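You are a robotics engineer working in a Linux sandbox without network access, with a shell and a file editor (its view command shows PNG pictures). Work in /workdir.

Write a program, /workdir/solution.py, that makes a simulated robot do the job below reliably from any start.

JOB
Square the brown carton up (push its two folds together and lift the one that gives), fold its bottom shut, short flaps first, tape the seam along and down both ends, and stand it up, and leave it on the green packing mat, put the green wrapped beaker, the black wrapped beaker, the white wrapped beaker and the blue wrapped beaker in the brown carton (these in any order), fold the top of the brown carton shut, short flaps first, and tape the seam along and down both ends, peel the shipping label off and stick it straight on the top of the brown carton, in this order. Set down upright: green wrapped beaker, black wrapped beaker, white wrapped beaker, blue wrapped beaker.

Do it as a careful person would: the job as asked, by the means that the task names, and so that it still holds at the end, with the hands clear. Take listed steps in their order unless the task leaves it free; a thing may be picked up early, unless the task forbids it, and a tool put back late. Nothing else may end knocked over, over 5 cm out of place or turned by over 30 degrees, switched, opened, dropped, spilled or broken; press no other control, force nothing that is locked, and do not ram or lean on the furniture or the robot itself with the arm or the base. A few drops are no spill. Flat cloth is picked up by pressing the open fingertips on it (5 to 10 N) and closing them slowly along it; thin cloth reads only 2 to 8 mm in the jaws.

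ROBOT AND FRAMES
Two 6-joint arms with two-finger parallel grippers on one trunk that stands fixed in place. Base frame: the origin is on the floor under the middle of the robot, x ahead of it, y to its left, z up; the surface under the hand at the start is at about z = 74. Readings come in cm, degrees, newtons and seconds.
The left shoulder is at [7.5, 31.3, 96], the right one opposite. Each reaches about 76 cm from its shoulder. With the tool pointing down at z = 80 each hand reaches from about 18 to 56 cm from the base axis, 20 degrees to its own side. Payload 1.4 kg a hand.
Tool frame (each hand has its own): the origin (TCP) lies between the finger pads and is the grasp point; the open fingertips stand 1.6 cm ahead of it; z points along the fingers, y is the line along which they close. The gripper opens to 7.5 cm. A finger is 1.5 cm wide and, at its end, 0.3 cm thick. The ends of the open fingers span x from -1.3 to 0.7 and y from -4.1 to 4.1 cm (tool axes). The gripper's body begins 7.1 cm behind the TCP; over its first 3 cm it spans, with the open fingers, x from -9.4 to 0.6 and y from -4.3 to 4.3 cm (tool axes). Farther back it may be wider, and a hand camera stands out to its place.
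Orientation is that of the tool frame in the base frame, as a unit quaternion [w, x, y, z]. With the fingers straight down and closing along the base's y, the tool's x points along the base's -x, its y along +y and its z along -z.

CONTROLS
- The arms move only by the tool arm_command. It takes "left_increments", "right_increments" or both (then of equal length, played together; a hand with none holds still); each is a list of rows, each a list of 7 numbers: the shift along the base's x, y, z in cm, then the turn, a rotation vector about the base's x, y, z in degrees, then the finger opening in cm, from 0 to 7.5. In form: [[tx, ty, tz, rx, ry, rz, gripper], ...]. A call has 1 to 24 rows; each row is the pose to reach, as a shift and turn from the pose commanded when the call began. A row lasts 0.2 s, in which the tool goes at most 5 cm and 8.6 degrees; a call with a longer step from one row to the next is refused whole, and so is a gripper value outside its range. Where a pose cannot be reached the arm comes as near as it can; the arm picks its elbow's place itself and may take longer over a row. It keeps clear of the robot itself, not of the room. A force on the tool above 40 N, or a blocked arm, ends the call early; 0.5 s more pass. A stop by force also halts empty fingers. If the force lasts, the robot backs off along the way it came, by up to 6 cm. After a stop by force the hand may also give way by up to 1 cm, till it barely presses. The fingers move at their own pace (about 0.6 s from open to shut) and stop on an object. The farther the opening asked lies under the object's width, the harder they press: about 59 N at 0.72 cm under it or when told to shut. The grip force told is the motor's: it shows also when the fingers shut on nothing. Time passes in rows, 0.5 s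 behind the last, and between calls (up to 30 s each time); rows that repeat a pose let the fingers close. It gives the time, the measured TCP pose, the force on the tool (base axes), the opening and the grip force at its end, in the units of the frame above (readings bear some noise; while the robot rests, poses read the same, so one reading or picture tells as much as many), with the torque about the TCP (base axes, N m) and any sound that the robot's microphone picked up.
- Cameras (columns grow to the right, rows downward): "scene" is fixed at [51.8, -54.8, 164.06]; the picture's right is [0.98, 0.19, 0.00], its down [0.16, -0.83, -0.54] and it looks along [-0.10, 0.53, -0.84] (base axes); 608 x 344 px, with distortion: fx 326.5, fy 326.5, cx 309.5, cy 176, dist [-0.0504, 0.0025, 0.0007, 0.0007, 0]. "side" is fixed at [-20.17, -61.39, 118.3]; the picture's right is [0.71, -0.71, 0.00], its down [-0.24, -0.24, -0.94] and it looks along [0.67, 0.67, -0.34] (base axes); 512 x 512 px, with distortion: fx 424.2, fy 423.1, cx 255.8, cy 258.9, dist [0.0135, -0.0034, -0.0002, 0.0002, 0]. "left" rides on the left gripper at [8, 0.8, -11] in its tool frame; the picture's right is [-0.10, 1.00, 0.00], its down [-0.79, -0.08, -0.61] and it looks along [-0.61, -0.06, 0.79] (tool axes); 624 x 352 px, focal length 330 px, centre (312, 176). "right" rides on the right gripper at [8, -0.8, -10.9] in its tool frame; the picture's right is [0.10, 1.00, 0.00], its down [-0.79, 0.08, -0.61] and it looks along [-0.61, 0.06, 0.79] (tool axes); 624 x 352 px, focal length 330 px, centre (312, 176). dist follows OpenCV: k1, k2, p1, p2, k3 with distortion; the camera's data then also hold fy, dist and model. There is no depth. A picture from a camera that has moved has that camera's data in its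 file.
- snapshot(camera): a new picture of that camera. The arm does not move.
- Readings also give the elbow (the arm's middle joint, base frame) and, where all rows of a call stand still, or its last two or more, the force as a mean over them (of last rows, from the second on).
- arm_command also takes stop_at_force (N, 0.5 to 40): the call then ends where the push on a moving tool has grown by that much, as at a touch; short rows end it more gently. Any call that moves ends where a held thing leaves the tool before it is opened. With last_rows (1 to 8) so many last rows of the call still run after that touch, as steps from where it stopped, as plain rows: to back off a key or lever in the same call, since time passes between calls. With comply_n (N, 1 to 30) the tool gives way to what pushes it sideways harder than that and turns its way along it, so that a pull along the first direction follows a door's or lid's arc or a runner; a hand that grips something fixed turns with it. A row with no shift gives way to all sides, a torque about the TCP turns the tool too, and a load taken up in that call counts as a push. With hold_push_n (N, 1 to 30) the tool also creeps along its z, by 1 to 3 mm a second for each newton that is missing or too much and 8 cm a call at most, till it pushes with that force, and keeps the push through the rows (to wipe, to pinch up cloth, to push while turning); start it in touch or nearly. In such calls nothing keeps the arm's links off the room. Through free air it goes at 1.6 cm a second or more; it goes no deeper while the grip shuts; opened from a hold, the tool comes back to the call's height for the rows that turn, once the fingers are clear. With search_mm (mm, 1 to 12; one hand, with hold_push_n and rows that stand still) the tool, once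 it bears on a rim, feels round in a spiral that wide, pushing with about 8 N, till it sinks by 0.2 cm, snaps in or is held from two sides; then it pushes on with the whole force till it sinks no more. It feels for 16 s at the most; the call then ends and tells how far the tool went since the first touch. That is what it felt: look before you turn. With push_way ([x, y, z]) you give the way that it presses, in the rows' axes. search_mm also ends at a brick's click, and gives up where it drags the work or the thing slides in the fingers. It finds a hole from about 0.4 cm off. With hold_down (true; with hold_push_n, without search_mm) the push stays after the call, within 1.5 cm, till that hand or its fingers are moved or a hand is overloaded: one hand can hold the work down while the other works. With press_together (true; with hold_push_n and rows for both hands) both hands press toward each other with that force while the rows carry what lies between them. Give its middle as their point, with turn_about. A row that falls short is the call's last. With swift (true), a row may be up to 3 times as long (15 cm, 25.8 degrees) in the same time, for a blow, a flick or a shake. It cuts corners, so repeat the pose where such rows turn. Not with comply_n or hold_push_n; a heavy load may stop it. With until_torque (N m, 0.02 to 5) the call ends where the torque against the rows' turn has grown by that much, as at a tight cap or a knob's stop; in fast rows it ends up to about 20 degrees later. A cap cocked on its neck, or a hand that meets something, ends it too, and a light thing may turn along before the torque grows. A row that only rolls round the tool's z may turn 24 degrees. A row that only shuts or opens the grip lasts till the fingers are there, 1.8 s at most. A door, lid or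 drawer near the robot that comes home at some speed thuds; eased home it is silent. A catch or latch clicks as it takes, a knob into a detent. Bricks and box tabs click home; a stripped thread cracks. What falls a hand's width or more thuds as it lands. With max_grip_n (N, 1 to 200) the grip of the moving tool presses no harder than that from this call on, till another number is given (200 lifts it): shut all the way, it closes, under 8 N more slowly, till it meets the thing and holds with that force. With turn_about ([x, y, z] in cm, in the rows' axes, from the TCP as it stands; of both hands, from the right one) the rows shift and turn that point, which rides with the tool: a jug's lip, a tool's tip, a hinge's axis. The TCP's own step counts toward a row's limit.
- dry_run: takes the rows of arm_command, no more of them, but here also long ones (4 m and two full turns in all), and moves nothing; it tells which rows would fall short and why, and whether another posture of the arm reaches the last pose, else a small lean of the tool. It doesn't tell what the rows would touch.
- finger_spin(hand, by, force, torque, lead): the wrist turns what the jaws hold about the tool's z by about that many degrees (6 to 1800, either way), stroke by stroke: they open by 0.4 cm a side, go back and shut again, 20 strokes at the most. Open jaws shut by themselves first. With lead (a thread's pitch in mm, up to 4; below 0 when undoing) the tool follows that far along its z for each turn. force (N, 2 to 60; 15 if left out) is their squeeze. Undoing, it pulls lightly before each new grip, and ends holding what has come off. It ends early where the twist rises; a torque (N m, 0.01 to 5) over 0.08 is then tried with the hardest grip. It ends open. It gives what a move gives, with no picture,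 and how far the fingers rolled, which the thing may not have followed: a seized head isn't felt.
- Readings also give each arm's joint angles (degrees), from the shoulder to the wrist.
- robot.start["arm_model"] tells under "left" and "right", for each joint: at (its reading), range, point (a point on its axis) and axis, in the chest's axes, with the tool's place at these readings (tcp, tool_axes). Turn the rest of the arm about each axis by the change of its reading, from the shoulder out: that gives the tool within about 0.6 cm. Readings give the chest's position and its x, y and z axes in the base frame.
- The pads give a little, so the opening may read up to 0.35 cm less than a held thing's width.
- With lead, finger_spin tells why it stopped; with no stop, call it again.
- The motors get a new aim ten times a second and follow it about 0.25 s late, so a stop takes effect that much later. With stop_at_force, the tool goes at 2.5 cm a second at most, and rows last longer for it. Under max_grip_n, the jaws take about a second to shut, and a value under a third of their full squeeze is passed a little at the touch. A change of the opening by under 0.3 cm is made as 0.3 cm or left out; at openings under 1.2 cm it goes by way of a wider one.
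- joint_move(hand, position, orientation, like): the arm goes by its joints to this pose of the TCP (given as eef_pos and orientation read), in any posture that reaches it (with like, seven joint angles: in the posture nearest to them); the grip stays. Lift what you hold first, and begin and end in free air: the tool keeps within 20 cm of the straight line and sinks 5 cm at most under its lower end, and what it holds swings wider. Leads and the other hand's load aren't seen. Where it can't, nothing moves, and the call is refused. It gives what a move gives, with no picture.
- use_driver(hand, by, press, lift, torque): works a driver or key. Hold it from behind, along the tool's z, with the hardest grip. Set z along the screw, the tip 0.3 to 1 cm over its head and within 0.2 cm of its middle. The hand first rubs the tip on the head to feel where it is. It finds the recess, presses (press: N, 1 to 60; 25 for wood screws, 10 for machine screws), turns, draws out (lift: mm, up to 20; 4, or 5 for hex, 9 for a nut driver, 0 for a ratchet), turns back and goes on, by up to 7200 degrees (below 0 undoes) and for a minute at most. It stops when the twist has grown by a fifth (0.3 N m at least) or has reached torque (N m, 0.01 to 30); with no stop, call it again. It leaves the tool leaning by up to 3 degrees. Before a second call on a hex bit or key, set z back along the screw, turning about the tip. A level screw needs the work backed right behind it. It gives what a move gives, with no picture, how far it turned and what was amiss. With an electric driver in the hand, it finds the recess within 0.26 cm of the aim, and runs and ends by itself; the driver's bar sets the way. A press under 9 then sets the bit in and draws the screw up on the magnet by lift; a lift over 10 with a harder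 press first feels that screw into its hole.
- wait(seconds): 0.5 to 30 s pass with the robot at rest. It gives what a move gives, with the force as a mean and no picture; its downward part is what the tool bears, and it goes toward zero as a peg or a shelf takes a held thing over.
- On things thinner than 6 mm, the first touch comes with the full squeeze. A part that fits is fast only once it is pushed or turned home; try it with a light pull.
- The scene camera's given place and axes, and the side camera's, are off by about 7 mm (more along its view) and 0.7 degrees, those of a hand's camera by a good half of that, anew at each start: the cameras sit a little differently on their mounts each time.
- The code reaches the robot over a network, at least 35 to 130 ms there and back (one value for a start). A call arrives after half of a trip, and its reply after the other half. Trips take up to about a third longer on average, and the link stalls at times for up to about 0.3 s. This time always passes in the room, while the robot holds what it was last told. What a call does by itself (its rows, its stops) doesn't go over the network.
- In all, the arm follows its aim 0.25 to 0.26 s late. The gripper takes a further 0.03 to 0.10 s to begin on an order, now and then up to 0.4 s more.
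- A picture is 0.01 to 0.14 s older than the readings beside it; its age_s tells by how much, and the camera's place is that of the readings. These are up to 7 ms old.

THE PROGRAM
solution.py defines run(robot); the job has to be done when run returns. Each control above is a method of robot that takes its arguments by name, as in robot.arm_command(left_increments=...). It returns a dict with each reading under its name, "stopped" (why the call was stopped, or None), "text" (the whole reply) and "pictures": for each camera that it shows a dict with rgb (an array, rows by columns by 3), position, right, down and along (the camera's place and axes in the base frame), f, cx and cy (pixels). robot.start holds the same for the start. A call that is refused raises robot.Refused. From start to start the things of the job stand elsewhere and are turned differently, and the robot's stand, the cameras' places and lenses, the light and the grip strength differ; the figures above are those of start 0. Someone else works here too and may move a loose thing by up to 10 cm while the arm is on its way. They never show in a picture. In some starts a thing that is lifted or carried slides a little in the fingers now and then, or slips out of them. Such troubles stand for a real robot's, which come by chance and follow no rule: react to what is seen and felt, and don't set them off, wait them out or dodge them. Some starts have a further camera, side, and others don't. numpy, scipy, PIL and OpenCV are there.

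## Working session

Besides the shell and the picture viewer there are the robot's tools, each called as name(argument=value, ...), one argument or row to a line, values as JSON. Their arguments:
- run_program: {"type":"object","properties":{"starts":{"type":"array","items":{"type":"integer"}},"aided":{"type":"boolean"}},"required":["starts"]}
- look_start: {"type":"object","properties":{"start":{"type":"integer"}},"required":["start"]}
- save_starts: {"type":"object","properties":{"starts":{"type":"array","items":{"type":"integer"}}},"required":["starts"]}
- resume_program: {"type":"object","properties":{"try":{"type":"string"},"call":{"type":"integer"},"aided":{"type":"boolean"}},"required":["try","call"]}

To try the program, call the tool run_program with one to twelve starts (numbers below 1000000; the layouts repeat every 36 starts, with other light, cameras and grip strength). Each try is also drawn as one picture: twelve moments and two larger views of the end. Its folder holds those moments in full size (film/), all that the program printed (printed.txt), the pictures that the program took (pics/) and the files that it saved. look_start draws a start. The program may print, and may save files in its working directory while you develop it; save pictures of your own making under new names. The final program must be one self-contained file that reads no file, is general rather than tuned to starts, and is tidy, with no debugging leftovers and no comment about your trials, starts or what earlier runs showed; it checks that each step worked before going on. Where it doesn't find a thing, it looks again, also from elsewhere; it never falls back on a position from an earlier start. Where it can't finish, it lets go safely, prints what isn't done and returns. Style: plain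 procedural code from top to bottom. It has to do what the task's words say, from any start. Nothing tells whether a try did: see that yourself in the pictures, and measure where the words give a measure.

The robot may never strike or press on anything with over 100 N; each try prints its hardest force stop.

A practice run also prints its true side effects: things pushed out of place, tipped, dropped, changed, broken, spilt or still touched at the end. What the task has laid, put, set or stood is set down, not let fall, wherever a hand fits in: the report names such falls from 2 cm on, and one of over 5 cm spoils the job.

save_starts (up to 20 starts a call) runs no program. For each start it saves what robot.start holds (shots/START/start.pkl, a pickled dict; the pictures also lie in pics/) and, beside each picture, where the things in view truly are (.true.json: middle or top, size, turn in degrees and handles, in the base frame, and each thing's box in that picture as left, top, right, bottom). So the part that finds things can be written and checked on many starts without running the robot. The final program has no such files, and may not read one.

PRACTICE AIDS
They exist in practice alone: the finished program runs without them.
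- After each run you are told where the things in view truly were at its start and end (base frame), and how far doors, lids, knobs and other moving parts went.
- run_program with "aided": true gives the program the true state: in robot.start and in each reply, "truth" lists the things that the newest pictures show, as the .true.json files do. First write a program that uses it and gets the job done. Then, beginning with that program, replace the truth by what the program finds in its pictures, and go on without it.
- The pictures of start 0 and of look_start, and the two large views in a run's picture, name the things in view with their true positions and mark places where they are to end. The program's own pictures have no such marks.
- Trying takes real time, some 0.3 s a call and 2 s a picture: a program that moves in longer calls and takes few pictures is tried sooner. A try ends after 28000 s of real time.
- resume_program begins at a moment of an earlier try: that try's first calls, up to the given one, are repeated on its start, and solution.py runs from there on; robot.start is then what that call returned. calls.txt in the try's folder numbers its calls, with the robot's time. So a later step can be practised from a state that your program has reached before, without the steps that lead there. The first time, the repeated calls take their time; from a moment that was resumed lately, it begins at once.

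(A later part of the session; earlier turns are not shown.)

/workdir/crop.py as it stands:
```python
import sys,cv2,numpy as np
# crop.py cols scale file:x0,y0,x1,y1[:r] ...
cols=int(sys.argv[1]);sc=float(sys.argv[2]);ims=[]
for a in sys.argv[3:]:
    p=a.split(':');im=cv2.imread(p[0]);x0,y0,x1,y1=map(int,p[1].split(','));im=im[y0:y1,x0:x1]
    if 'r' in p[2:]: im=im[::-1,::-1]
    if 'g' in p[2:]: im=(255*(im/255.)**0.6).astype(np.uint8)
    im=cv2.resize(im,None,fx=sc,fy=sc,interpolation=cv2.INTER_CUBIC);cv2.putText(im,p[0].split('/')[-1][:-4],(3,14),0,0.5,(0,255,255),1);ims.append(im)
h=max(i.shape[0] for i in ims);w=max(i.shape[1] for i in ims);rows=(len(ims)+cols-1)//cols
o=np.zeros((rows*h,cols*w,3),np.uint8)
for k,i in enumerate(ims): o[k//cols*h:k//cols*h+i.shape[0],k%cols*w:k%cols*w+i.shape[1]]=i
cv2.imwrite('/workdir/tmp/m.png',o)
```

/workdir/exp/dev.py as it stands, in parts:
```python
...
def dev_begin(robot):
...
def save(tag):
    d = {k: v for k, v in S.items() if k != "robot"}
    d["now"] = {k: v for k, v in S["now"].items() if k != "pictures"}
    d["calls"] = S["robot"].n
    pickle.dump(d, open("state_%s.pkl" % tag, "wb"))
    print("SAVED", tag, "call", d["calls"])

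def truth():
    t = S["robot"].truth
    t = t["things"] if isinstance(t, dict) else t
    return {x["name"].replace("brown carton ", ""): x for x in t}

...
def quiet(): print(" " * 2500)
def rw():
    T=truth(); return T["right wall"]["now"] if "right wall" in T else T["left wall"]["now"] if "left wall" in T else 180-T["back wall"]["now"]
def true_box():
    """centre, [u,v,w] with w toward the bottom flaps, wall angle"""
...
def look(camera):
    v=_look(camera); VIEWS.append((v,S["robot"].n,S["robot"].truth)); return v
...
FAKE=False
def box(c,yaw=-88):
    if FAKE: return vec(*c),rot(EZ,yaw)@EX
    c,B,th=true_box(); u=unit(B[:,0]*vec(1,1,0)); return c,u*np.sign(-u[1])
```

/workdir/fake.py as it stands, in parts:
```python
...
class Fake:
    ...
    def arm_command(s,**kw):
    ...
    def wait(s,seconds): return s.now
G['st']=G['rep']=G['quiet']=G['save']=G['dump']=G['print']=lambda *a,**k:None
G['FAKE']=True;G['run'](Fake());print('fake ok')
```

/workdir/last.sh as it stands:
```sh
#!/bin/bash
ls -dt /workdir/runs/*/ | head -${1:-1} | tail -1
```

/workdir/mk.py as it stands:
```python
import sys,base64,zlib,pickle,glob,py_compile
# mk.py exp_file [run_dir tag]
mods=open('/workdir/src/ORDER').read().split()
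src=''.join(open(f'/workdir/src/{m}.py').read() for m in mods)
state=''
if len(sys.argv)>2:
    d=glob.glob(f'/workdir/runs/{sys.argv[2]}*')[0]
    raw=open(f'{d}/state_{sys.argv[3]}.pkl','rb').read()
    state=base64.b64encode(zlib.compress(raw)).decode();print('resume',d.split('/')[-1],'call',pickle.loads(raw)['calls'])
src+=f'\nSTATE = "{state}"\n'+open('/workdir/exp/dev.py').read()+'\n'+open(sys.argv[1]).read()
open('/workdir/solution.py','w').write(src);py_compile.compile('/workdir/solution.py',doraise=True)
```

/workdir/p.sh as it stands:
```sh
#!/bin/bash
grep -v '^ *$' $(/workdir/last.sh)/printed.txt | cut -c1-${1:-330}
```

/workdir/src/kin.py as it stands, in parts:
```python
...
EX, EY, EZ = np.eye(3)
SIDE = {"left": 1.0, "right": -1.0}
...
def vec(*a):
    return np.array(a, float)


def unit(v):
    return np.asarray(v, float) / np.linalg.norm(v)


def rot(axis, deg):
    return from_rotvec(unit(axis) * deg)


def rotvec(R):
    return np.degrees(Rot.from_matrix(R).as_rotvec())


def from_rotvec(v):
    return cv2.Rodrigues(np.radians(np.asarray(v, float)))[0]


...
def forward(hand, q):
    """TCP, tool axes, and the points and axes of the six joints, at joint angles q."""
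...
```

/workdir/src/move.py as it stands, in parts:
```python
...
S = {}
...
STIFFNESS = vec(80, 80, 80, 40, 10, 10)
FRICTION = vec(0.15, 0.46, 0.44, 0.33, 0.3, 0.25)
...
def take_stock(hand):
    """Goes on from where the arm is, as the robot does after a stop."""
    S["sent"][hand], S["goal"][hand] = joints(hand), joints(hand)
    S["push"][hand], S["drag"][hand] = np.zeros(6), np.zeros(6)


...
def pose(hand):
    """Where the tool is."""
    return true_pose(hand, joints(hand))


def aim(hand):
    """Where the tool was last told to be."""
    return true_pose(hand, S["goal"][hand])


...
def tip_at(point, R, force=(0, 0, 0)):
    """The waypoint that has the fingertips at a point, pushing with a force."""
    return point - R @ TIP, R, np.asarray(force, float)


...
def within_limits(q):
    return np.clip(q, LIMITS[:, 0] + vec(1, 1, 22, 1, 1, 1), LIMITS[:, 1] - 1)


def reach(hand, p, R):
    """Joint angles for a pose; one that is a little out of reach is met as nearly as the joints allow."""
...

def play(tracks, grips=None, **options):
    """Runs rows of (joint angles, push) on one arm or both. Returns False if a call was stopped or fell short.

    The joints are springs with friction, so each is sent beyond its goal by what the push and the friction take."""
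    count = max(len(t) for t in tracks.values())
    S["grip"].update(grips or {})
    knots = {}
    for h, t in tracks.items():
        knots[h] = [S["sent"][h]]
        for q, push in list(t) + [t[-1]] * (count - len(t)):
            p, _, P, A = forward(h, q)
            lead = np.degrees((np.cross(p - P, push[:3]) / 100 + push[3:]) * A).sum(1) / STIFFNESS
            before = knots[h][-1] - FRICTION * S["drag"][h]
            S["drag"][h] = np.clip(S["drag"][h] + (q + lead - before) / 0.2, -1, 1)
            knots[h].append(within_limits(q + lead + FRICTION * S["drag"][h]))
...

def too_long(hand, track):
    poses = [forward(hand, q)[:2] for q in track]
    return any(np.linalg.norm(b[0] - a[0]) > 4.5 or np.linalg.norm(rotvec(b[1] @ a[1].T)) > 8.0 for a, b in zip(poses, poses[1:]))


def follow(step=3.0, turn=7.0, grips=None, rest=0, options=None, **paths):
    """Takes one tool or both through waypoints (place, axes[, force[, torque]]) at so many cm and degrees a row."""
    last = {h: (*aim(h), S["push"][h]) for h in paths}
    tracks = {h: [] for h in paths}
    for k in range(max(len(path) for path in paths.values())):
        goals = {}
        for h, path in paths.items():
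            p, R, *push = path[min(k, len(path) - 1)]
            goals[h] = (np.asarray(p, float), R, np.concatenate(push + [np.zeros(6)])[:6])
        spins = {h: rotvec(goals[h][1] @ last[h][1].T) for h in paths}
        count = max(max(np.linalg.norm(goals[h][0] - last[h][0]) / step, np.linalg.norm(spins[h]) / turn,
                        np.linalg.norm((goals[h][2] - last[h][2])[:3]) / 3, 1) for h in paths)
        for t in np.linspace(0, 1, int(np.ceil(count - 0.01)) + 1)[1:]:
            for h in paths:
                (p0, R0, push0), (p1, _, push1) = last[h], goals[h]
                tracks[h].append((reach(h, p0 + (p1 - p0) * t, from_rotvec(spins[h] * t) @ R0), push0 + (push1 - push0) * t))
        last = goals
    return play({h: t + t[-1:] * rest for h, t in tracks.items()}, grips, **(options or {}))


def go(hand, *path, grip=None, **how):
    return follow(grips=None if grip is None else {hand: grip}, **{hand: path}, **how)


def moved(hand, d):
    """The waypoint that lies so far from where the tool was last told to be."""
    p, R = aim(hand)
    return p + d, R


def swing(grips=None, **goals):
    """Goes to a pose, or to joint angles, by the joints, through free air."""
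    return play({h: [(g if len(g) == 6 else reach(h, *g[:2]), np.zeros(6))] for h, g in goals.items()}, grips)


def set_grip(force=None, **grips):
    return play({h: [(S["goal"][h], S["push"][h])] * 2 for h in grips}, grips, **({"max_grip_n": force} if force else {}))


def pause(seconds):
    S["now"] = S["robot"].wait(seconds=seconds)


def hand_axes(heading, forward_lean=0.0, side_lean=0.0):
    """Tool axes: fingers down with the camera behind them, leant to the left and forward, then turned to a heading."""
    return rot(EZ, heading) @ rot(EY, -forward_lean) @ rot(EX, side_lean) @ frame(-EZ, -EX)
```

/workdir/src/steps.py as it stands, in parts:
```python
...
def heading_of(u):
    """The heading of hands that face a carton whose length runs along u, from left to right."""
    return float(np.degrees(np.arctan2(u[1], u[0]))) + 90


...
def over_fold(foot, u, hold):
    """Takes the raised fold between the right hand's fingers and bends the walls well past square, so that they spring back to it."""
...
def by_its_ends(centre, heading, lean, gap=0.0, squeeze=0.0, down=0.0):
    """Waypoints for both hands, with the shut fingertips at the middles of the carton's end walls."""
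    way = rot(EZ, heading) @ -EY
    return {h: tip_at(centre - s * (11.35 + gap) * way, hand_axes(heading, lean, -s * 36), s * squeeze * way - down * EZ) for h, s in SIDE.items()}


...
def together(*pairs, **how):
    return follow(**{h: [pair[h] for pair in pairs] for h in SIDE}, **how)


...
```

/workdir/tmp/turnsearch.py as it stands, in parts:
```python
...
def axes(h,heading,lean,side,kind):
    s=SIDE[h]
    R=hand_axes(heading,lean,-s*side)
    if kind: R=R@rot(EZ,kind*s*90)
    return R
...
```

```bash
cd /workdir && ./p.sh
```

```text
span 34.2 th 44.6
  T pushed t=100 c[45.9 -6.3 78.8] u[ 0.04 -1.    0.  ] w[-1.   -0.04 -0.  ] bw=145 fb=0 ft=0 lb=-0 lt=0 lw=35 rb=-0 rw=35
  T folded t=143 c[45.6  0.2 82.1] u[ 0.03 -1.   -0.  ] w[-1.   -0.03  0.  ] bb=-0 bt=0 bw=88 lb=-0 lt=-0 lw=92 rb=-0 rw=92
  T rest t=159 c[45.6  0.2 82.1] u[ 0.03 -1.   -0.  ] w[-1.   -0.03  0.  ] bb=-0 bt=0 bw=88 lb=-0 lt=-0 lw=92 rb=-0 rw=92
SAVED square call 69
lean 70 -10
  T held t=164 c[45.6  0.2 82.1] u[ 0.03 -1.   -0.  ] w[-1.   -0.03  0.  ] bb=-0 bw=88 lb=-0 lt=-0 lw=92 rb=-0 rt=-0 rw=92
  S  l p[43.9 12.4 82.7] e[-0.2 -0.1 -0.1] F[-0.8 4.9 0.9] w0.0 | r p[44.7 -11.9 82.7] e[-0.1 0.2 -0.1] F[-0.3 -5.7 0.7] w0.0
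  T turned t=170 c[41.2 -5.8 89.2] u[-0.05 -1.    0.  ] w[-0.21  0.01  0.98] bb=-0 bw=87 lb=-0 lt=-0 lw=93 rb=-0 rt=-0 rw=93
  S  l p[42.0 6.4 90.5] e[-0.5 0.1 -0.2] F[-3.1 4.8 -0.4] w0.0 | r p[42.2 -18.0 90.7] e[-0.3 0.3 -0.0] F[-2.8 -5.2 -0.5] w0.0
  T down t=172 c[42.  -5.8 87.3] u[-0.05 -1.    0.  ] w[-0.09  0.    1.  ] bb=-0 bw=87 lb=-0 lt=-0 lw=93 rb=-0 rt=-0 rw=93
  S  l p[42.5 6.4 88.3] e[0.0 0.1 0.2] F[1.1 4.7 1.3] w0.0 | r p[42.8 -18.1 88.3] e[0.3 0.2 0.2] F[0.6 -3.5 0.9] w0.0
  T stood t=176 c[43.3 -5.9 86.8] u[-0.03 -1.   -0.  ] w[-0. -0.  1.] bb=-0 fb=0 lb=-0 lt=-0 lw=92 rb=-0 rt=-0 rw=92
SAVED stood call 78
```

```bash
cd /workdir
python3 - <<'E'
s=open('src/move.py').read()
old=s[s.index('def play('):s.index('def too_long')]
new='''def play(tracks, **options):
    """Runs rows of (joint angles, push, opening) on one arm or both. Returns False if a call was stopped or fell short.

    The joints are springs with friction, so each is sent beyond its goal by what the push and the friction take."""
    count = max(len(t) for t in tracks.values())
    knots = {}
    for h, t in tracks.items():
        knots[h] = [np.append(S["sent"][h], t[0][2])]
        for q, push, grip in list(t) + [t[-1]] * (count - len(t)):
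            p, _, P, A = forward(h, q)
            lead = np.degrees((np.cross(p - P, push[:3]) / 100 + push[3:]) * A).sum(1) / STIFFNESS
            before = knots[h][-1][:6] - FRICTION * S["drag"][h]
            S["drag"][h] = np.clip(S["drag"][h] + (q + lead - before) / 0.2, -1, 1)
            knots[h].append(np.append(within_limits(q + lead + FRICTION * S["drag"][h]), grip))
        S["goal"][h], S["push"][h], S["grip"][h] = t[-1]
    rows = {h: [] for h in tracks}
    for k in range(count):
        parts = 1
        while any(too_long(h, np.linspace(knots[h][k], knots[h][k + 1], parts + 1)) for h in tracks):
            parts += 1
        for h in tracks:
            rows[h] += list(np.linspace(knots[h][k], knots[h][k + 1], parts + 1)[1:])
    for first in range(0, len(rows[next(iter(rows))]), 24):
        args = {}
        for h in rows:
            p0, R0 = forward(h, S["sent"][h])[:2]
            steps = [(*forward(h, row[:6])[:2], row[6]) for row in rows[h][first:first + 24]]
            args[h + "_increments"] = [[float(v) for v in (*(p - p0), *rotvec(R @ R0.T), np.clip(grip, 0, 7.5))] for p, R, grip in steps]
            S["sent"][h] = rows[h][first:first + 24][-1][:6]
        S["now"] = S["robot"].arm_command(**args, **options)
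        if S["now"]["stopped"] or "out of reach" in S["now"]["text"]:
            for h in rows:
                take_stock(h)
            return False
    return True


'''
s=s.replace(old,new).replace("poses = [forward(hand, q)[:2] for q in track]","poses = [forward(hand, q[:6])[:2] for q in track]")
old=s[s.index('def follow('):s.index('def go(')]
new='''def follow(step=3.0, turn=7.0, grips=None, rest=0, options=None, **paths):
    """Takes one tool or both through waypoints (place, axes[, force[, opening]]) at so many cm and degrees a row."""
    S["grip"].update(grips or {})
    last = {h: (*aim(h), S["push"][h], S["grip"][h]) for h in paths}
    tracks = {h: [] for h in paths}
    for k in range(max(len(path) for path in paths.values())):
        goals = {}
        for h, path in paths.items():
            p, R, push, grip = (*path[min(k, len(path) - 1)], None, None)[:4]
            goals[h] = (np.asarray(p, float), R, np.append([] if push is None else push, np.zeros(6))[:6], last[h][3] if grip is None else grip)
        spins = {h: rotvec(goals[h][1] @ last[h][1].T) for h in paths}
        count = max(max(np.linalg.norm(goals[h][0] - last[h][0]) / step, np.linalg.norm(spins[h]) / turn,
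                        np.linalg.norm((goals[h][2] - last[h][2])[:3]) / 3, 1) for h in paths)
        for t in np.linspace(0, 1, int(np.ceil(count - 0.01)) + 1)[1:]:
            for h in paths:
                p, push, grip = (last[h][i] + (goals[h][i] - last[h][i]) * t for i in (0, 2, 3))
                tracks[h].append((reach(h, p, from_rotvec(spins[h] * t) @ last[h][1]), push, grip))
        last = goals
    return play({h: t + t[-1:] * rest for h, t in tracks.items()}, **(options or {}))


'''
s=s.replace(old,new)
s=s.replace('''    return play({h: [(g if len(g) == 6 else reach(h, *g[:2]), np.zeros(6))] for h, g in goals.items()}, grips)''','''    S["grip"].update(grips or {})
    return play({h: [(g if len(g) == 6 else reach(h, *g[:2]), np.zeros(6), S["grip"][h])] for h, g in goals.items()})''')
s=s.replace('''play({h: [(S["goal"][h], S["push"][h])] * 2 for h in grips}, grips, **''','''play({h: [(S["goal"][h], S["push"][h], grip)] * 2 for h, grip in grips.items()}, **''')
open('src/move.py','w').write(s)
E
cat > src/flaps.py <<'E'


# ---------------------------------------------------------------- moving the carton and folding its flaps

def shift_carton(middle, heading, goal, goal_heading, lift=0.8, squeeze=6.0):
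    """Takes the carton between both hands by its end walls and sets it down at another place and heading."""
    lean = 32
    swing(**by_its_ends(middle + 14 * EZ, heading, 40, 5), grips={"left": 0, "right": 0})
    together(by_its_ends(middle + 5 * EZ, heading, lean, 4), by_its_ends(middle, heading, lean, 2.5))
    together(by_its_ends(middle, heading, lean), by_its_ends(middle, heading, lean, 0, squeeze),
             *[by_its_ends(middle + (goal - middle) * t + lift * EZ, heading + (goal_heading - heading) * t, lean, 0, squeeze) for t in np.linspace(0, 1, 4)],
             by_its_ends(goal, goal_heading, lean, 0, squeeze, 1.0), by_its_ends(goal, goal_heading, lean), by_its_ends(goal, goal_heading, lean, 2.5), step=1, turn=3)
    together(by_its_ends(goal + 5 * EZ, goal_heading, lean, 4), by_its_ends(goal + 14 * EZ, goal_heading, 40, 5))


def across(hand, heading, forward_lean, side_lean, camera=-1):
    """Tool axes with the fingers closing across the seam and the camera on the right (-1) or on the left (1)."""
    return hand_axes(heading, forward_lean, side_lean) @ rot(EZ, 90 * camera)


def finger_at(point, R, opening, way, force=(0, 0, 0)):
    """The waypoint that has one fingertip of the open hand, the one that lies toward way, at a point."""
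    side = np.sign(R[:, 1] @ way)
    return point - R @ vec(-0.3, side * (opening / 2 + 0.15), 1.6), R, np.asarray(force, float), opening


def on_short_flap(top, heading, end, angle, radius, forward):
    """A point on the outside of a short flap and the way into it. end: 1 for the right flap, -1 for the left one."""
    u, v, a = rot(EZ, heading) @ -EY * end, rot(EZ, heading) @ EX, np.radians(angle)
    out = u * np.cos(a) + EZ * np.sin(a)
    return top + 11.17 * u - 0.4 * EZ + radius * (EZ * np.cos(a) - u * np.sin(a)) + 0.2 * out + forward * v, -out


def on_long_flap(top, heading, side, angle, radius, right):
    """A point on the outside of a long flap and the way into it. side: 1 for the far flap, -1 for the near one."""
    u, v, a = rot(EZ, heading) @ -EY, rot(EZ, heading) @ EX * side, np.radians(angle)
    out = v * np.cos(a) + EZ * np.sin(a)
    return top + 7.67 * v + radius * (EZ * np.cos(a) - v * np.sin(a)) + 0.2 * out + right * u, -out
E
echo "kin const move see calib steps flaps" > src/ORDER
cat >> exp/dev.py <<'E'
def top_of(c0=(43,-6,86.8),h0=18):
    if FAKE: return vec(*c0)+5.1*EZ,h0
    c,u=box(c0); return c+5.1*EZ,heading_of(u)
def flaps(e="b"):
    T=truth(); return " ".join("%s=%.0f"%(n[0],T[n]["now"]) for n in sorted(T) if n.endswith(("bottom flap" if e=="b" else "top flap")))
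def rp(tag,e="b",hands=SIDE):
    c,B,th=true_box(); u=unit(B[:,0]*vec(1,1,0)); u*=np.sign(-u[1]); up=B[:,2]*np.sign(B[2,2])
    f = lambda v: "[" + " ".join("%.1f" % x for x in v) + "]"
    print(" ",tag,"c",f(c),"h%.0f tilt%.0f th%.0f"%(heading_of(u),np.degrees(np.arccos(min(1,up[2]))),th),flaps(e),"| legs",flaps("t" if e=="b" else "b"),"|"," ".join("%s e%s F%s"%(h[0],f(pose(h)[0]-aim(h)[0]),f(S["now"][h+"_ft_force"])) for h in hands))
E
sed -i "s/G\['st'\]=/G['rp']=G['st']=/" fake.py
cat > exp/e12.py <<'E'
def run(robot):
    dev_begin(robot)
    look("scene")
    top,h=top_of(h0=0)
    shift_carton(top-5.1*EZ,h,vec(41,-8,86.8),18); look("scene"); rp("shifted"); save("yawed")
    top,h=top_of((41,-8,86.8))
    u,v=rot(EZ,h)@-EY,rot(EZ,h)@EX
    def both(a,gap=0,k=1):
        f=k*3.0*min(1,a/45) if gap==0 else 0
        p,n=on_short_flap(top,h,-1,a,5.5,0); q,m=on_short_flap(top,h,1,a,5.5,0)
        return {"left":tip_at(p-gap*n,hand_axes(h,18,-35+a/8),f*n),"right":tip_at(q-gap*m,hand_axes(h,18,35-a/8),f*m)}
    together(both(0,3))
    for end,hold in ((90,0),(105,0),(105,25),(135,0),(135,25)):
        together(*[both(a) for a in list(range(0 if end==90 else 45,end,15))+[end]],step=1,rest=2); rp("at %d"%end)
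        if hold: pause(hold); rp("held")
        together(*[both(a,0,0) for a in range(end-15,20,-15)],both(20,1),step=1.5,rest=2); rp("free")
    look("scene")
    quiet()
E
python3 mk.py exp/e12.py 033 stood && python3 fake.py
```

```text
resume 033_start1 call 78
   LOW ROOM call 5 right 1 [ -1.  40.  54.  87.  52. -24.]
fake ok
```

resume_program(
  try="033_start1",
  call=78,
  aided=true,
)

```text
start 1: the program ran to its end; ended at 271 s after 20 calls; force stops 0; side effects: none; picture: runs/034_start1/film.png
truly, at the start (base frame, cm): brown carton middle [45.6, -1.2, 74.4], turned -87.0 degrees; green packing mat top [42.5, -5.0, 74.2], turned -90.0 degrees; green wrapped beaker middle [39.5, 22.9, 77.6], turned 113.0 degrees; brown carton inside top [41.1, -1.4, 82.0], turned -87.0 degrees; black wrapped beaker middle [30.7, 34.4, 77.6], turned -84.0 degrees; white wrapped beaker middle [49.7, 40.9, 77.6], turned -169.0 degrees; blue wrapped beaker middle [38.9, 33.4, 77.6], turned 131.0 degrees; shipping label middle [60.2, 26.6, 81.5], turned -99.0 degrees; brown carton left bottom flap middle [37.0, 2.0, 75.0], turned to 0.0 degrees (shut 90.0, open 0.0); brown carton front bottom flap middle [36.7, -1.6, 74.4], turned to 0.0 degrees (shut 90.0, open 0.0); brown carton left wall middle [45.4, 2.3, 75.0], turned to 2.0 degrees (shut 90.0, open 0.0); brown carton back bottom flap middle [37.4, -16.5, 75.3], turned to 0.0 degrees (shut 90.0, open 0.0); brown carton back wall middle [46.3, -16.1, 75.3], turned to 178.0 degrees (shut 90.0, open 0.0); brown carton left top flap middle [53.9, 2.7, 75.0], turned to 0.0 degrees (shut 90.0, open 0.0); brown carton front top flap middle [54.5, -0.8, 74.4], turned to 0.0 degrees (shut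 90.0, open 0.0); brown carton right wall middle [46.5, -19.7, 74.6], turned to 2.0 degrees (shut 90.0, open 0.0)
truly, at the end (base frame, cm): brown carton middle [34.3, -9.8, 86.8], turned -71.0 degrees; green packing mat top [42.5, -5.0, 74.2], turned -90.0 degrees; green wrapped beaker middle [39.5, 22.9, 77.6], turned 113.0 degrees; brown carton inside top [41.5, -7.3, 91.3], turned -71.0 degrees; black wrapped beaker middle [30.7, 34.4, 77.6], turned -84.0 degrees; white wrapped beaker middle [49.7, 40.9, 77.6], turned -169.0 degrees; blue wrapped beaker middle [38.9, 33.4, 77.6], turned 131.0 degrees; shipping label middle [60.2, 26.6, 81.5], turned -99.0 degrees; brown carton left bottom flap middle [39.1, -0.6, 92.1], turned to 81.6 degrees (shut 90.0, open 0.0); brown carton right bottom flap middle [44.2, -14.6, 92.2], turned to 80.2 degrees (shut 90.0, open 0.0); brown carton left wall middle [38.1, 3.0, 86.8], turned to 87.4 degrees (shut 90.0, open 0.0); brown carton right wall middle [45.2, -18.2, 86.8], turned to 87.4 degrees (shut 90.0, open 0.0); brown carton front bottom flap middle [34.2, -9.8, 95.7], turned to -1.5 degrees (shut 90.0, open 0.0); brown carton back bottom flap middle [49.1, -5.4, 95.7], turned to -1.5 degrees (shut 90.0, open 0.0); brown carton back wall middle [49.0, -5.5, 86.8], turned to 92.6 degrees (shut 90.0, open 0.0); brown carton left top flap middle [38.1, 3.0, 78.4], turned to -0.0 degrees (shut 90.0, open 0.0)
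truly, parts that move: brown carton left bottom flap turns from 90 (shut) to 0 (open) degrees: 0 at the start, 0 to 135 on the way, 81.6 at the end; brown carton front bottom flap turns from 90 (shut) to 0 (open) degrees: 0 at the start, -1.6 to 0.1 on the way, -1.5 at the end; brown carton left wall turns from 90 (shut) to 0 (open) degrees: 2 at the start, 2 to 94.2 on the way, 87.4 at the end; brown carton back bottom flap turns from 90 (shut) to 0 (open) degrees: 0 at the start, -1.5 to 0 on the way, -1.5 at the end; brown carton back wall turns from 90 (shut) to 0 (open) degrees: 178 at the start, 45 to 178 on the way, 92.6 at the end; brown carton left top flap turns from 90 (shut) to 0 (open) degrees: 0 at the start, 0 to 0 on the way, -0 at the end; brown carton front top flap turns from 90 (shut) to 0 (open) degrees: 0 at the start, 0 to 0 on the way, 0 at the end; brown carton right wall turns from 90 (shut) to 0 (open) degrees: 2 at the start, 2 to 135 on the way, 87.4 at the end
```

```bash
cd /workdir && ./p.sh
```

```text
  shifted c [41.3 -7.6 86.8] h19 tilt0 th86 b=-0 f=0 l=-0 r=-0 | legs l=-0 | l e[-0.1 0.2 0.0] F[0.2 0.5 -0.9] r e[-0.0 0.1 -0.2] F[0.4 0.6 -1.7]
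SAVED yawed call 84
  at 90 c [41.6 -7.6 86.8] h18 tilt0 th87 b=-2 f=-2 l=84 r=80 | legs l=-0 | l e[-0.1 0.7 0.6] F[-3.6 3.5 6.0] r e[0.6 -0.4 0.6] F[0.8 -2.1 3.4]
  free c [41.5 -7.7 86.8] h18 tilt0 th87 b=-2 f=-2 l=42 r=40 | legs l=-0 | l e[-0.0 0.1 -0.2] F[0.4 -0.6 0.2] r e[-0.1 -0.1 0.1] F[-2.0 -0.2 0.7]
  at 105 c [41.6 -7.6 86.8] h18 tilt0 th88 b=-2 f=-2 l=109 r=99 | legs l=-0 | l e[-0.2 0.2 0.1] F[-1.0 1.0 2.9] r e[-0.0 -0.1 0.2] F[-0.2 -0.5 4.1]
  free c [41.6 -7.6 86.8] h19 tilt0 th87 b=-2 f=-2 l=56 r=51 | legs l=-0 | l e[0.1 -0.1 -0.2] F[0.4 -1.5 0.1] r e[0.0 0.2 0.1] F[-0.3 0.3 0.0]
  at 105 c [41.6 -7.6 86.8] h19 tilt0 th88 b=-2 f=-2 l=109 r=100 | legs l=-0 | l e[0.2 -0.2 -0.1] F[-0.6 0.0 3.7] r e[-0.3 0.0 0.1] F[-0.1 0.9 3.3]
  held c [41.6 -7.6 86.8] h19 tilt0 th88 b=-2 f=-2 l=110 r=101 | legs l=-0 | l e[0.2 -0.2 -0.3] F[-0.2 -0.5 3.6] r e[-0.2 -0.0 0.1] F[0.3 0.0 3.0]
  free c [41.7 -7.6 86.8] h19 tilt0 th87 b=-2 f=-2 l=66 r=60 | legs l=-0 | l e[0.1 -0.2 -0.1] F[1.4 -1.4 0.7] r e[-0.1 0.2 0.0] F[-1.6 0.1 -0.8]
  at 135 c [41.7 -7.6 86.8] h19 tilt0 th87 f=-2 l=131 r=131 | legs l=-0 r=-0 | l e[0.4 -0.4 0.3] F[0.0 -1.0 2.5] r e[-0.4 0.0 -0.3] F[-0.6 2.3 2.2]
  free c [41.7 -7.6 86.8] h19 tilt0 th87 b=-2 f=-2 l=72 r=69 | legs l=-0 | l e[0.1 0.1 -0.1] F[0.8 -0.9 0.1] r e[-0.2 0.0 0.1] F[-2.1 -0.2 -0.6]
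  at 135 c [41.7 -7.6 86.8] h19 tilt0 th87 f=-2 l=133 r=131 | legs l=-0 r=-0 | l e[0.4 -0.2 0.2] F[-0.8 -0.8 2.3] r e[-0.3 -0.0 -0.2] F[-1.6 2.3 2.7]
  held c [41.7 -7.6 86.8] h19 tilt0 th87 f=-2 l=135 r=133 | legs l=-0 r=-0 | l e[0.4 -0.2 0.1] F[-1.5 -0.1 3.1] r e[-0.2 -0.1 -0.3] F[-0.8 1.4 3.0]
  free c [41.7 -7.6 86.8] h19 tilt0 th87 b=-2 f=-2 l=82 r=80 | legs l=-0 | l e[0.1 0.1 -0.1] F[0.9 -0.8 0.0] r e[-0.1 0.1 -0.2] F[-2.3 1.6 -0.5]
```

```bash
cd /workdir
python3 - <<'E'
s=open('src/flaps.py').read()
i=s.index('def across');j=s.index('def finger_at')
s=s[:i]+'''def across(heading, forward_lean, side_lean):
    """Axes of the left tool with the fingers closing across the seam and the camera on the left."""
    return hand_axes(heading, forward_lean, -side_lean) @ rot(EZ, 90)


'''+s[j:]
s+='''

def fold_flaps(top, heading):
    """Folds the short flaps, then the long ones, and ends with the left hand's fingers holding these down on both sides of the seam."""
    u, v = rot(EZ, heading) @ -EY, rot(EZ, heading) @ EX

    def shorts(angle, gap=0.0):
        force = 0.0 if gap else 3.4 * min(1.0, angle / 45)
        (p, into_p), (q, into_q) = on_short_flap(top, heading, -1, angle, 5.5, 2.7), on_short_flap(top, heading, 1, angle, 5.5, -2.0 - angle / 100)
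        return {"left": finger_at(p - gap * into_p, across(heading, 10, 40 - angle / 9), 7.5, -v, force * into_p),
                "right": (*tip_at(q - gap * into_q, hand_axes(heading, 28 - angle / 12, 35 - angle / 9), force * into_q), 0.0)}

    def far(angle, radius, lean, opening, force):
        p, into = on_long_flap(top, heading, 1, angle, radius, -5.7)
        return finger_at(p, across(heading, lean, 30), opening, v, force * unit(into - 0.4 * EZ))

    def near(angle, gap=0.0):
        p, into = on_long_flap(top, heading, -1, angle, 5.5, 2.0)
        return tip_at(p - gap * into, hand_axes(heading, 45 - angle / 4, 25), 0.0 * into if gap else 5.0 * min(1.0, angle / 45) * unit(into - 0.3 * EZ))

    swing(**shorts(0, 3.5), grips={"left": 7.5, "right": 0})
    together(*[shorts(a) for a in (0, 15, 30, 45, 60, 75, 90, 100)], step=1, rest=2)
    yield "shorts"
    inner = on_short_flap(top, heading, -1, 100, 5.5, 2.7)[0]
    go("left", *[finger_at(inner, across(heading, lean, 30), opening, -v, -3.4 * EZ - f * (v + EZ)) for lean, opening, f in ((36, 7.5, 0.5), (38, 5.7, 1.5), (38, 4.0, 2.4))], turn=4, rest=2)
    yield "far 38"
    go("left", far(50, 5.0, 30, 4.0, 5), far(65, 5.5, 20, 4.0, 5), far(80, 5.5, 5, 4.0, 5), far(92, 5.5, -8, 4.0, 6), far(92, 5.5, -12, 0.0, 7), step=1, turn=4, rest=2)
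    yield "far 90"
    go("right", moved("right", 3 * EZ), moved("right", 10 * EZ + 3 * u), step=2)
    p, R, _ = near(0, 3)
    go("right", (p + 4.5 * EZ, R), near(0, 3))
    yield "right out"
    go("right", *[near(a) for a in (0, 15, 30, 45, 60, 75, 92)], step=1, rest=2)
    yield "near 90"
    go("left", far(92, 5.0, -15, 5.0, 7), far(92, 5.0, 0, 5.0, 10), step=1, turn=4, rest=2)
    go("right", moved("right", 4 * EZ), moved("right", 10 * EZ + 8 * u), step=2)
    yield "held"
'''
open('src/flaps.py','w').write(s)
E
cat > exp/e13.py <<'E'
def run(robot):
    dev_begin(robot)
    look("scene")
    top,h=top_of((41,-8,86.8))
    for tag in fold_flaps(top,h): look("scene"); rp(tag)
    save("held")
    quiet()
E
python3 mk.py exp/e13.py 034 yawed && python3 fake.py
```

```text
resume 034_start1 call 84
fake ok
```

resume_program(
  try="034_start1",
  call=84,
  aided=true,
)

```text
start 1: the program ran to its end; ended at 213 s after 16 calls; force stops 0; side effects: none; picture: runs/035_start1/film.png
truly, at the start (base frame, cm): brown carton middle [45.6, -1.2, 74.4], turned -87.0 degrees; green packing mat top [42.5, -5.0, 74.2], turned -90.0 degrees; green wrapped beaker middle [39.5, 22.9, 77.6], turned 113.0 degrees; brown carton inside top [41.1, -1.4, 82.0], turned -87.0 degrees; black wrapped beaker middle [30.7, 34.4, 77.6], turned -84.0 degrees; white wrapped beaker middle [49.7, 40.9, 77.6], turned -169.0 degrees; blue wrapped beaker middle [38.9, 33.4, 77.6], turned 131.0 degrees; shipping label middle [60.2, 26.6, 81.5], turned -99.0 degrees; brown carton left bottom flap middle [37.0, 2.0, 75.0], turned to 0.0 degrees (shut 90.0, open 0.0); brown carton front bottom flap middle [36.7, -1.6, 74.4], turned to 0.0 degrees (shut 90.0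, open 0.0); brown carton left wall middle [45.4, 2.3, 75.0], turned to 2.0 degrees (shut 90.0, open 0.0); brown carton back bottom flap middle [37.4, -16.5, 75.3], turned to 0.0 degrees (shut 90.0, open 0.0); brown carton back wall middle [46.3, -16.1, 75.3], turned to 178.0 degrees (shut 90.0, open 0.0); brown carton left top flap middle [53.9, 2.7, 75.0], turned to 0.0 degrees (shut 90.0, open 0.0); brown carton front top flap middle [54.5, -0.8, 74.4], turned to 0.0 degrees (shut 90.0, open 0.0); brown carton right wall middle [46.5, -19.7, 74.6], turned to 2.0 degrees (shut 90.0, open 0.0)
truly, at the end (base frame, cm): brown carton middle [43.8, -17.8, 86.9], turned 13.0 degrees; green wrapped beaker middle [39.5, 22.9, 77.6], turned 113.0 degrees; brown carton inside top [42.0, -10.3, 91.3], turned 13.0 degrees; black wrapped beaker middle [30.7, 34.4, 77.6], turned -84.0 degrees; white wrapped beaker middle [49.7, 40.9, 77.6], turned -169.0 degrees; blue wrapped beaker middle [38.9, 33.4, 77.6], turned 131.0 degrees; shipping label middle [60.2, 26.6, 81.5], turned -99.0 degrees; brown carton front bottom flap middle [43.8, -17.8, 95.8], turned to -1.3 degrees (shut 90.0, open 0.0); brown carton left bottom flap middle [37.4, -14.0, 95.4], turned to 1.8 degrees (shut 90.0, open 0.0); brown carton left wall middle [37.3, -14.0, 86.9], turned to 40.8 degrees (shut 90.0, open 0.0); brown carton back wall middle [52.5, -5.3, 86.8], turned to 139.2 degrees (shut 90.0, open 0.0); brown carton back bottom flap middle [52.5, -5.3, 95.7], turned to 0.9 degrees (shut 90.0, open 0.0); brown carton left top flap middle [37.3, -14.0, 78.4], turned to -1.1 degrees (shut 90.0, open 0.0); brown carton back top flap middle [52.6, -5.4, 78.0], turned to 0.3 degrees (shut 90.0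, open 0.0); brown carton right bottom flap middle [59.0, -9.1, 95.4], turned to 0.4 degrees (shut 90.0, open 0.0); brown carton front top flap middle [43.8, -17.8, 78.1], turned to 1.5 degrees (shut 90.0, open 0.0)
truly, parts that move: brown carton left bottom flap turns from 90 (shut) to 0 (open) degrees: 0 at the start, 0 to 8.6 on the way, 1.8 at the end; brown carton front bottom flap turns from 90 (shut) to 0 (open) degrees: 0 at the start, -8.5 to 0.1 on the way, -1.3 at the end; brown carton left wall turns from 90 (shut) to 0 (open) degrees: 2 at the start, 2 to 91.5 on the way, 40.8 at the end; brown carton back bottom flap turns from 90 (shut) to 0 (open) degrees: 0 at the start, -5 to 1.1 on the way, 0.9 at the end; brown carton back wall turns from 90 (shut) to 0 (open) degrees: 178 at the start, 88.5 to 178 on the way, 139.2 at the end; brown carton left top flap turns from 90 (shut) to 0 (open) degrees: 0 at the start, -1.1 to 0 on the way, -1.1 at the end; brown carton front top flap turns from 90 (shut) to 0 (open) degrees: 0 at the start, -1.9 to 2.6 on the way, 1.5 at the end; brown carton right wall turns from 90 (shut) to 0 (open) degrees: 2 at the start, 2 to 91.5 on the way, 40.8 at the end
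```

```bash
cd /workdir && ./p.sh
```

```text
  shorts c [42.9 -9.3 86.8] h43 tilt0 th20 b=-4 f=-6 l=7 r=5 | legs f=-0 l=-0 r=-0 | l e[0.2 0.7 0.4] F[-0.9 3.9 6.3] r e[0.3 -0.8 -0.2] F[-0.1 -2.3 5.1]
  far 38 c [41.8 -10.8 86.8] h45 tilt0 th6 b=-5 f=-8 l=9 r=5 | legs f=-2 l=-0 r=-0 | l e[1.3 -1.9 2.4] F[2.0 2.7 9.7] r e[0.4 -0.9 -0.2] F[0.3 -1.7 4.4]
  far 90 c [44.3 -9.6 87.2] h-75 tilt5 th31 b=0 f=-1 l=2 r=1 | legs f=-0 l=-0 | l e[-0.1 0.8 -1.7] F[-1.6 0.0 1.1] r e[0.1 -0.8 -0.5] F[1.6 -0.6 0.9]
  right out c [45.5 -11.5 86.8] h-76 tilt0 th41 b=1 f=-0 l=2 r=1 | legs l=-0 r=-0 | l e[-0.1 0.9 -1.8] F[-0.9 1.1 0.9] r e[-0.2 -0.0 -0.2] F[0.8 -0.4 1.2]
  near 90 c [49.9 -13.5 86.9] h-78 tilt1 th22 b=1 f=-3 l=4 r=0 | legs f=3 l=-1 r=-0 | l e[-0.1 0.9 -1.9] F[-1.1 0.9 -0.8] r e[-0.3 0.1 0.4] F[-3.1 -0.5 7.2]
  held c [48.2 -11.6 86.9] h-77 tilt0 th41 b=1 f=-1 l=2 r=0 | legs f=2 l=-1 r=-0 | l e[-1.3 1.9 -3.9] F[1.4 0.2 -0.2] r e[-0.1 0.0 -0.0] F[-2.5 0.2 -0.8]
SAVED held call 100
```

View /workdir/runs/035_start1/film.png

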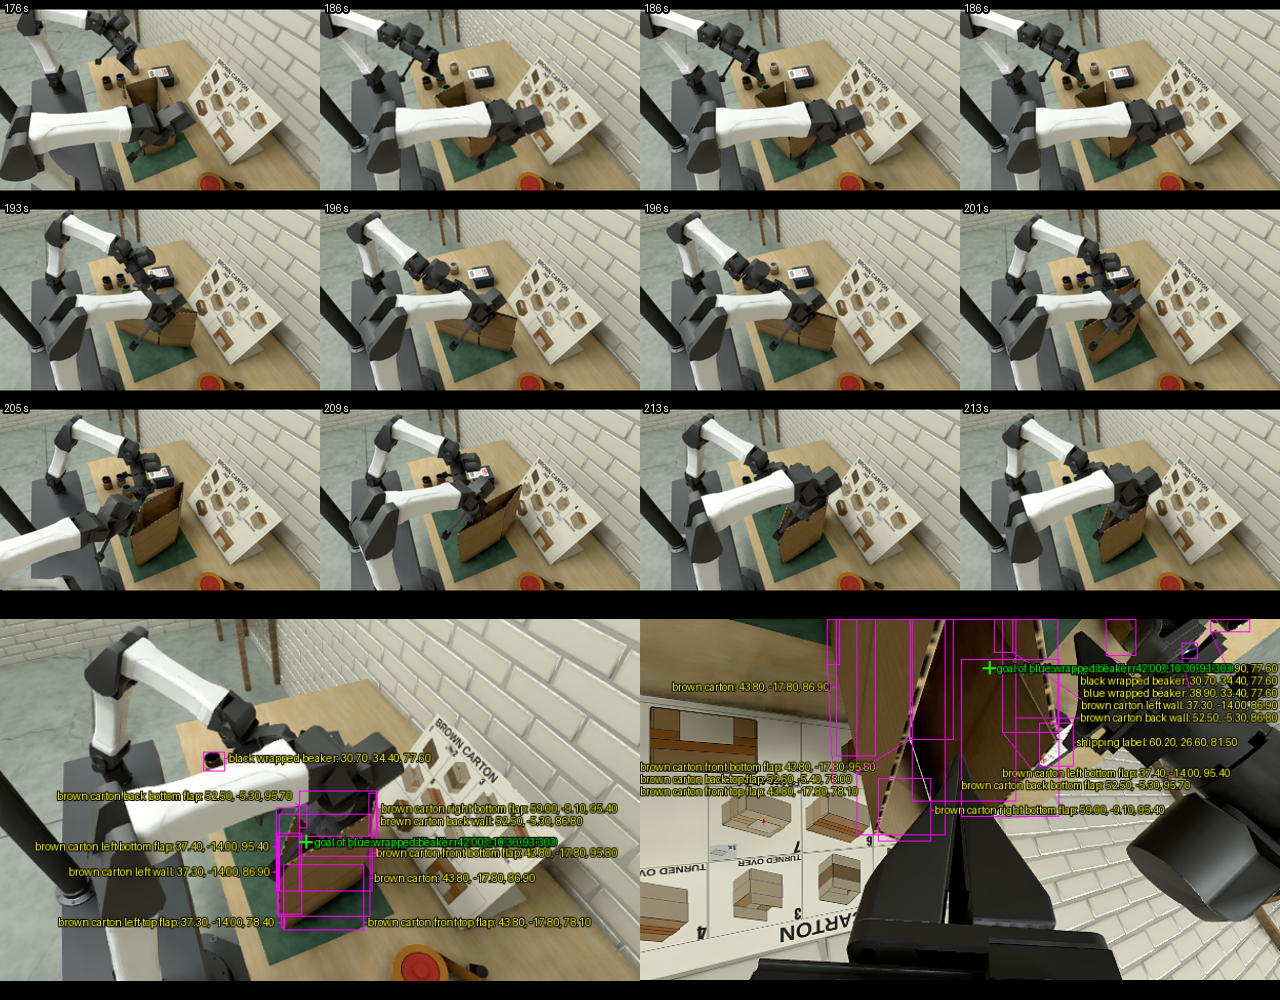

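```bash
cd /workdir
python3 - <<'E'
s=open('src/flaps.py').read()
s=s.replace("def shorts(angle, gap=0.0):","def shorts(angle, gap=0.0, aside=2.5):").replace("angle, 5.5, 2.7), on_short_flap(top, heading, 1, angle, 5.5, -2.0 - angle / 100)","angle, 5.5, 2.5), on_short_flap(top, heading, 1, angle, 5.5, aside)")
s=s.replace('''    yield "shorts"
''','''    yield "shorts"
    if not FAKE and rw() < 70: return
    go("right", shorts(100, aside=-3.5)["right"], step=0.8, rest=2)
    yield "aside"
''').replace("100, 5.5, 2.7)[0]","100, 5.5, 2.5)[0]")
open('src/flaps.py','w').write(s)
E
python3 mk.py exp/e13.py 034 yawed && python3 fake.py
```

```text
resume 034_start1 call 84
fake ok
```

resume_program(
  try="034_start1",
  call=84,
  aided=true,
)

```text
start 1: the program ran to its end; ended at 215 s after 18 calls; force stops 0; side effects: carton left is still touched; picture: runs/036_start1/film.png
truly, at the start (base frame, cm): brown carton middle [45.6, -1.2, 74.4], turned -87.0 degrees; green packing mat top [42.5, -5.0, 74.2], turned -90.0 degrees; green wrapped beaker middle [39.5, 22.9, 77.6], turned 113.0 degrees; brown carton inside top [41.1, -1.4, 82.0], turned -87.0 degrees; black wrapped beaker middle [30.7, 34.4, 77.6], turned -84.0 degrees; white wrapped beaker middle [49.7, 40.9, 77.6], turned -169.0 degrees; blue wrapped beaker middle [38.9, 33.4, 77.6], turned 131.0 degrees; shipping label middle [60.2, 26.6, 81.5], turned -99.0 degrees; brown carton left bottom flap middle [37.0, 2.0, 75.0], turned to 0.0 degrees (shut 90.0, open 0.0); brown carton front bottom flap middle [36.7, -1.6, 74.4], turned to 0.0 degrees (shut 90.0, open 0.0); brown carton left wall middle [45.4, 2.3, 75.0], turned to 2.0 degrees (shut 90.0, open 0.0); brown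 carton back bottom flap middle [37.4, -16.5, 75.3], turned to 0.0 degrees (shut 90.0, open 0.0); brown carton back wall middle [46.3, -16.1, 75.3], turned to 178.0 degrees (shut 90.0, open 0.0); brown carton left top flap middle [53.9, 2.7, 75.0], turned to 0.0 degrees (shut 90.0, open 0.0); brown carton front top flap middle [54.5, -0.8, 74.4], turned to 0.0 degrees (shut 90.0, open 0.0); brown carton right wall middle [46.5, -19.7, 74.6], turned to 2.0 degrees (shut 90.0, open 0.0)
truly, at the end (base frame, cm): brown carton middle [29.4, -16.6, 86.8], turned -55.0 degrees; green wrapped beaker middle [39.5, 22.9, 77.6], turned 113.0 degrees; brown carton inside top [35.7, -12.2, 91.3], turned -55.0 degrees; black wrapped beaker middle [30.7, 34.4, 77.6], turned -84.0 degrees; white wrapped beaker middle [49.7, 40.9, 77.6], turned -169.0 degrees; blue wrapped beaker middle [38.9, 33.4, 77.6], turned 131.0 degrees; shipping label middle [60.2, 26.6, 81.5], turned -99.0 degrees; brown carton left bottom flap middle [30.7, -5.9, 95.1], turned to 19.1 degrees (shut 90.0, open 0.0); brown carton left wall middle [30.3, -4.8, 86.8], turned to 74.7 degrees (shut 90.0, open 0.0); brown carton back bottom flap middle [44.3, -11.0, 95.6], turned to -8.6 degrees (shut 90.0, open 0.0); brown carton right bottom flap middle [42.2, -21.0, 94.6], turned to 36.3 degrees (shut 90.0, open 0.0); brown carton back wall middle [43.8, -11.3, 86.8], turned to 105.3 degrees (shut 90.0, open 0.0); brown carton left top flap middle [30.3, -4.8, 78.3], turned to -0.0 degrees (shut 90.0, open 0.0); brown carton back top flap middle [44.3, -11.0, 77.9], turned to -8.1 degrees (shut 90.0, open 0.0); brown carton front bottom flap middle [29.3, -16.7, 95.7], turned to -2.8 degrees (shut 90.0,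 open 0.0); brown carton right wall middle [43.0, -23.2, 86.8], turned to 74.7 degrees (shut 90.0, open 0.0)
truly, parts that move: brown carton left bottom flap turns from 90 (shut) to 0 (open) degrees: 0 at the start, 0 to 40 on the way, 19.1 at the end; brown carton front bottom flap turns from 90 (shut) to 0 (open) degrees: 0 at the start, -3.2 to 0.1 on the way, -2.8 at the end; brown carton left wall turns from 90 (shut) to 0 (open) degrees: 2 at the start, 2 to 88.3 on the way, 74.7 at the end; brown carton back bottom flap turns from 90 (shut) to 0 (open) degrees: 0 at the start, -10 to 3 on the way, -8.6 at the end; brown carton back wall turns from 90 (shut) to 0 (open) degrees: 178 at the start, 91.7 to 178 on the way, 105.3 at the end; brown carton left top flap turns from 90 (shut) to 0 (open) degrees: 0 at the start, 0 to 0 on the way, -0 at the end; brown carton front top flap turns from 90 (shut) to 0 (open) degrees: 0 at the start, 0 to 5.1 on the way, 5.1 at the end; brown carton right wall turns from 90 (shut) to 0 (open) degrees: 2 at the start, 2 to 88.3 on the way, 74.7 at the end
```

```bash
cd /workdir && ./p.sh
```

```text
  shorts c [41.0 -8.1 86.8] h26 tilt0 th83 b=-10 f=-1 l=26 r=62 | legs l=-0 r=-0 | l e[-1.7 4.5 0.6] F[-4.0 11.1 12.8] r e[1.2 -1.0 2.8] F[-0.9 -4.5 12.7]
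  aside c [40.0 -8.6 86.8] h26 tilt0 th83 b=-10 f=-1 l=25 r=63 | legs b=-3 l=-0 r=-0 | l e[-2.5 4.0 0.5] F[-4.9 9.7 13.9] r e[5.3 0.2 2.7] F[5.9 0.2 7.8]
  far 38 c [39.8 -9.5 86.8] h23 tilt0 th88 b=3 f=-1 l=40 r=66 | legs l=-0 r=-0 | l e[1.1 4.3 1.5] F[-1.6 11.8 17.8] r e[4.4 -0.7 2.6] F[3.3 -2.5 10.3]
   #93 stopped in row 3 (left hand): the held thing left the tool; the commanded pose is now the measured one
  far 90 c [39.7 -9.5 86.8] h23 tilt0 th88 b=2 f=-1 l=32 r=62 | legs l=-0 r=-0 | l e[0.0 0.0 0.0] F[0.6 2.9 1.8] r e[4.6 -0.8 3.0] F[0.9 -1.8 1.0]
  right out c [39.6 -9.9 86.8] h24 tilt0 th88 b=2 f=-1 l=31 r=37 | legs b=-0 l=-0 | l e[-0.0 -0.4 -0.1] F[-0.4 2.1 1.8] r e[3.5 -0.5 2.9] F[1.0 0.1 1.0]
  near 90 c [39.6 -10.0 86.8] h25 tilt0 th88 b=2 f=-1 l=30 r=37 | legs b=-0 l=-0 r=-0 | l e[-0.1 -0.5 -0.1] F[-0.4 1.7 0.8] r e[3.2 -1.0 1.6] F[-1.8 -0.2 0.5]
  held c [36.6 -14.0 86.8] h35 tilt0 th75 b=-9 f=-3 l=19 r=36 | legs b=-8 l=-0 | l e[0.3 0.7 -0.6] F[0.3 5.4 12.6] r e[3.5 -0.3 3.3] F[-0.6 -0.2 0.1]
SAVED held call 102
```

```bash
cd /workdir && ls runs/036_start1/film runs/036_start1/pics; python3 crop.py 3 2.2 $(for f in $(ls runs/036_start1/pics/*scene.png | head -3); do echo $f:200,60,400,260; done)
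```

```text
runs/036_start1/film:
00_186s.png
01_186s.png
02_186s.png
03_193s.png
04_196s.png
05_199s.png
06_199s.png
07_201s.png
08_204s.png
09_208s.png
10_215s.png
11_215s.png

runs/036_start1/pics:
111_scene.json
111_scene.png
112_scene.json
112_scene.png
115_scene.json
115_scene.png
117_scene.json
117_scene.png
119_scene.json
119_scene.png
121_scene.json
121_scene.png
124_scene.json
124_scene.png
126_scene.json
126_scene.png
129_scene.json
129_scene.png
```

View /workdir/tmp/m.png

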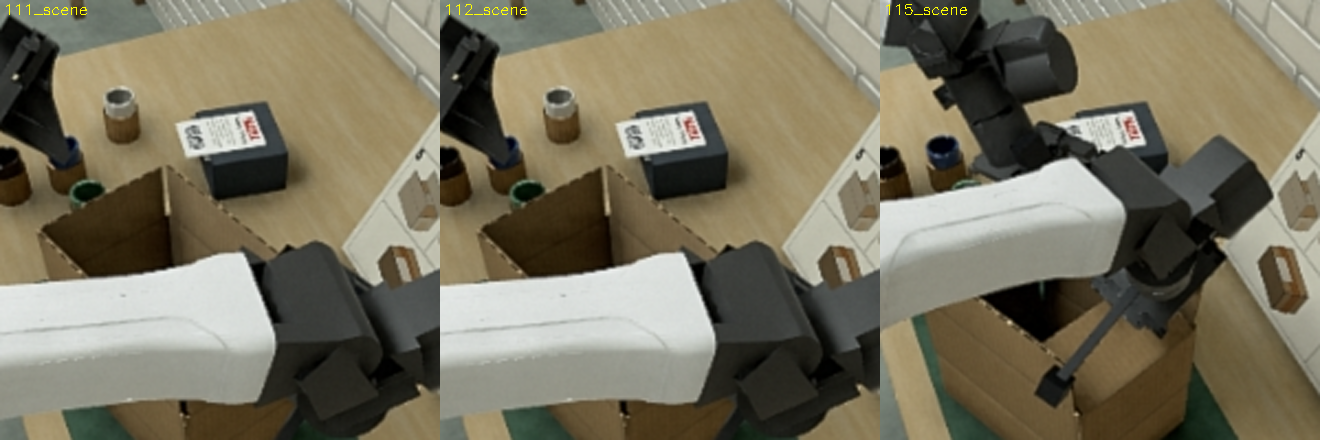

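```bash
cd /workdir && python3 - <<'E'
s=open('src/flaps.py').read()
s=s.replace('''    together(*[shorts(a) for a in (0, 15, 30, 45, 60, 75, 90, 100)], step=1, rest=2)
''','''    yield "ready"
    for a in (0, 10, 20, 30, 45, 60, 75, 90, 100):
        together(shorts(a), step=1, rest=2)
        yield "a%d" % a
''')
open('src/flaps.py','w').write(s)
E
cat > exp/e13.py <<'E'
def run(robot):
    dev_begin(robot)
    look("scene")
    top,h=top_of((41,-8,86.8))
    for tag in fold_flaps(top,h):
        if tag in("ready","a10","a30","a60"): look("left")
        look("scene"); rp(tag)
        if tag=="a60": break
    quiet()
E
python3 mk.py exp/e13.py 034 yawed && python3 fake.py
```

```text
resume 034_start1 call 84
fake ok
```

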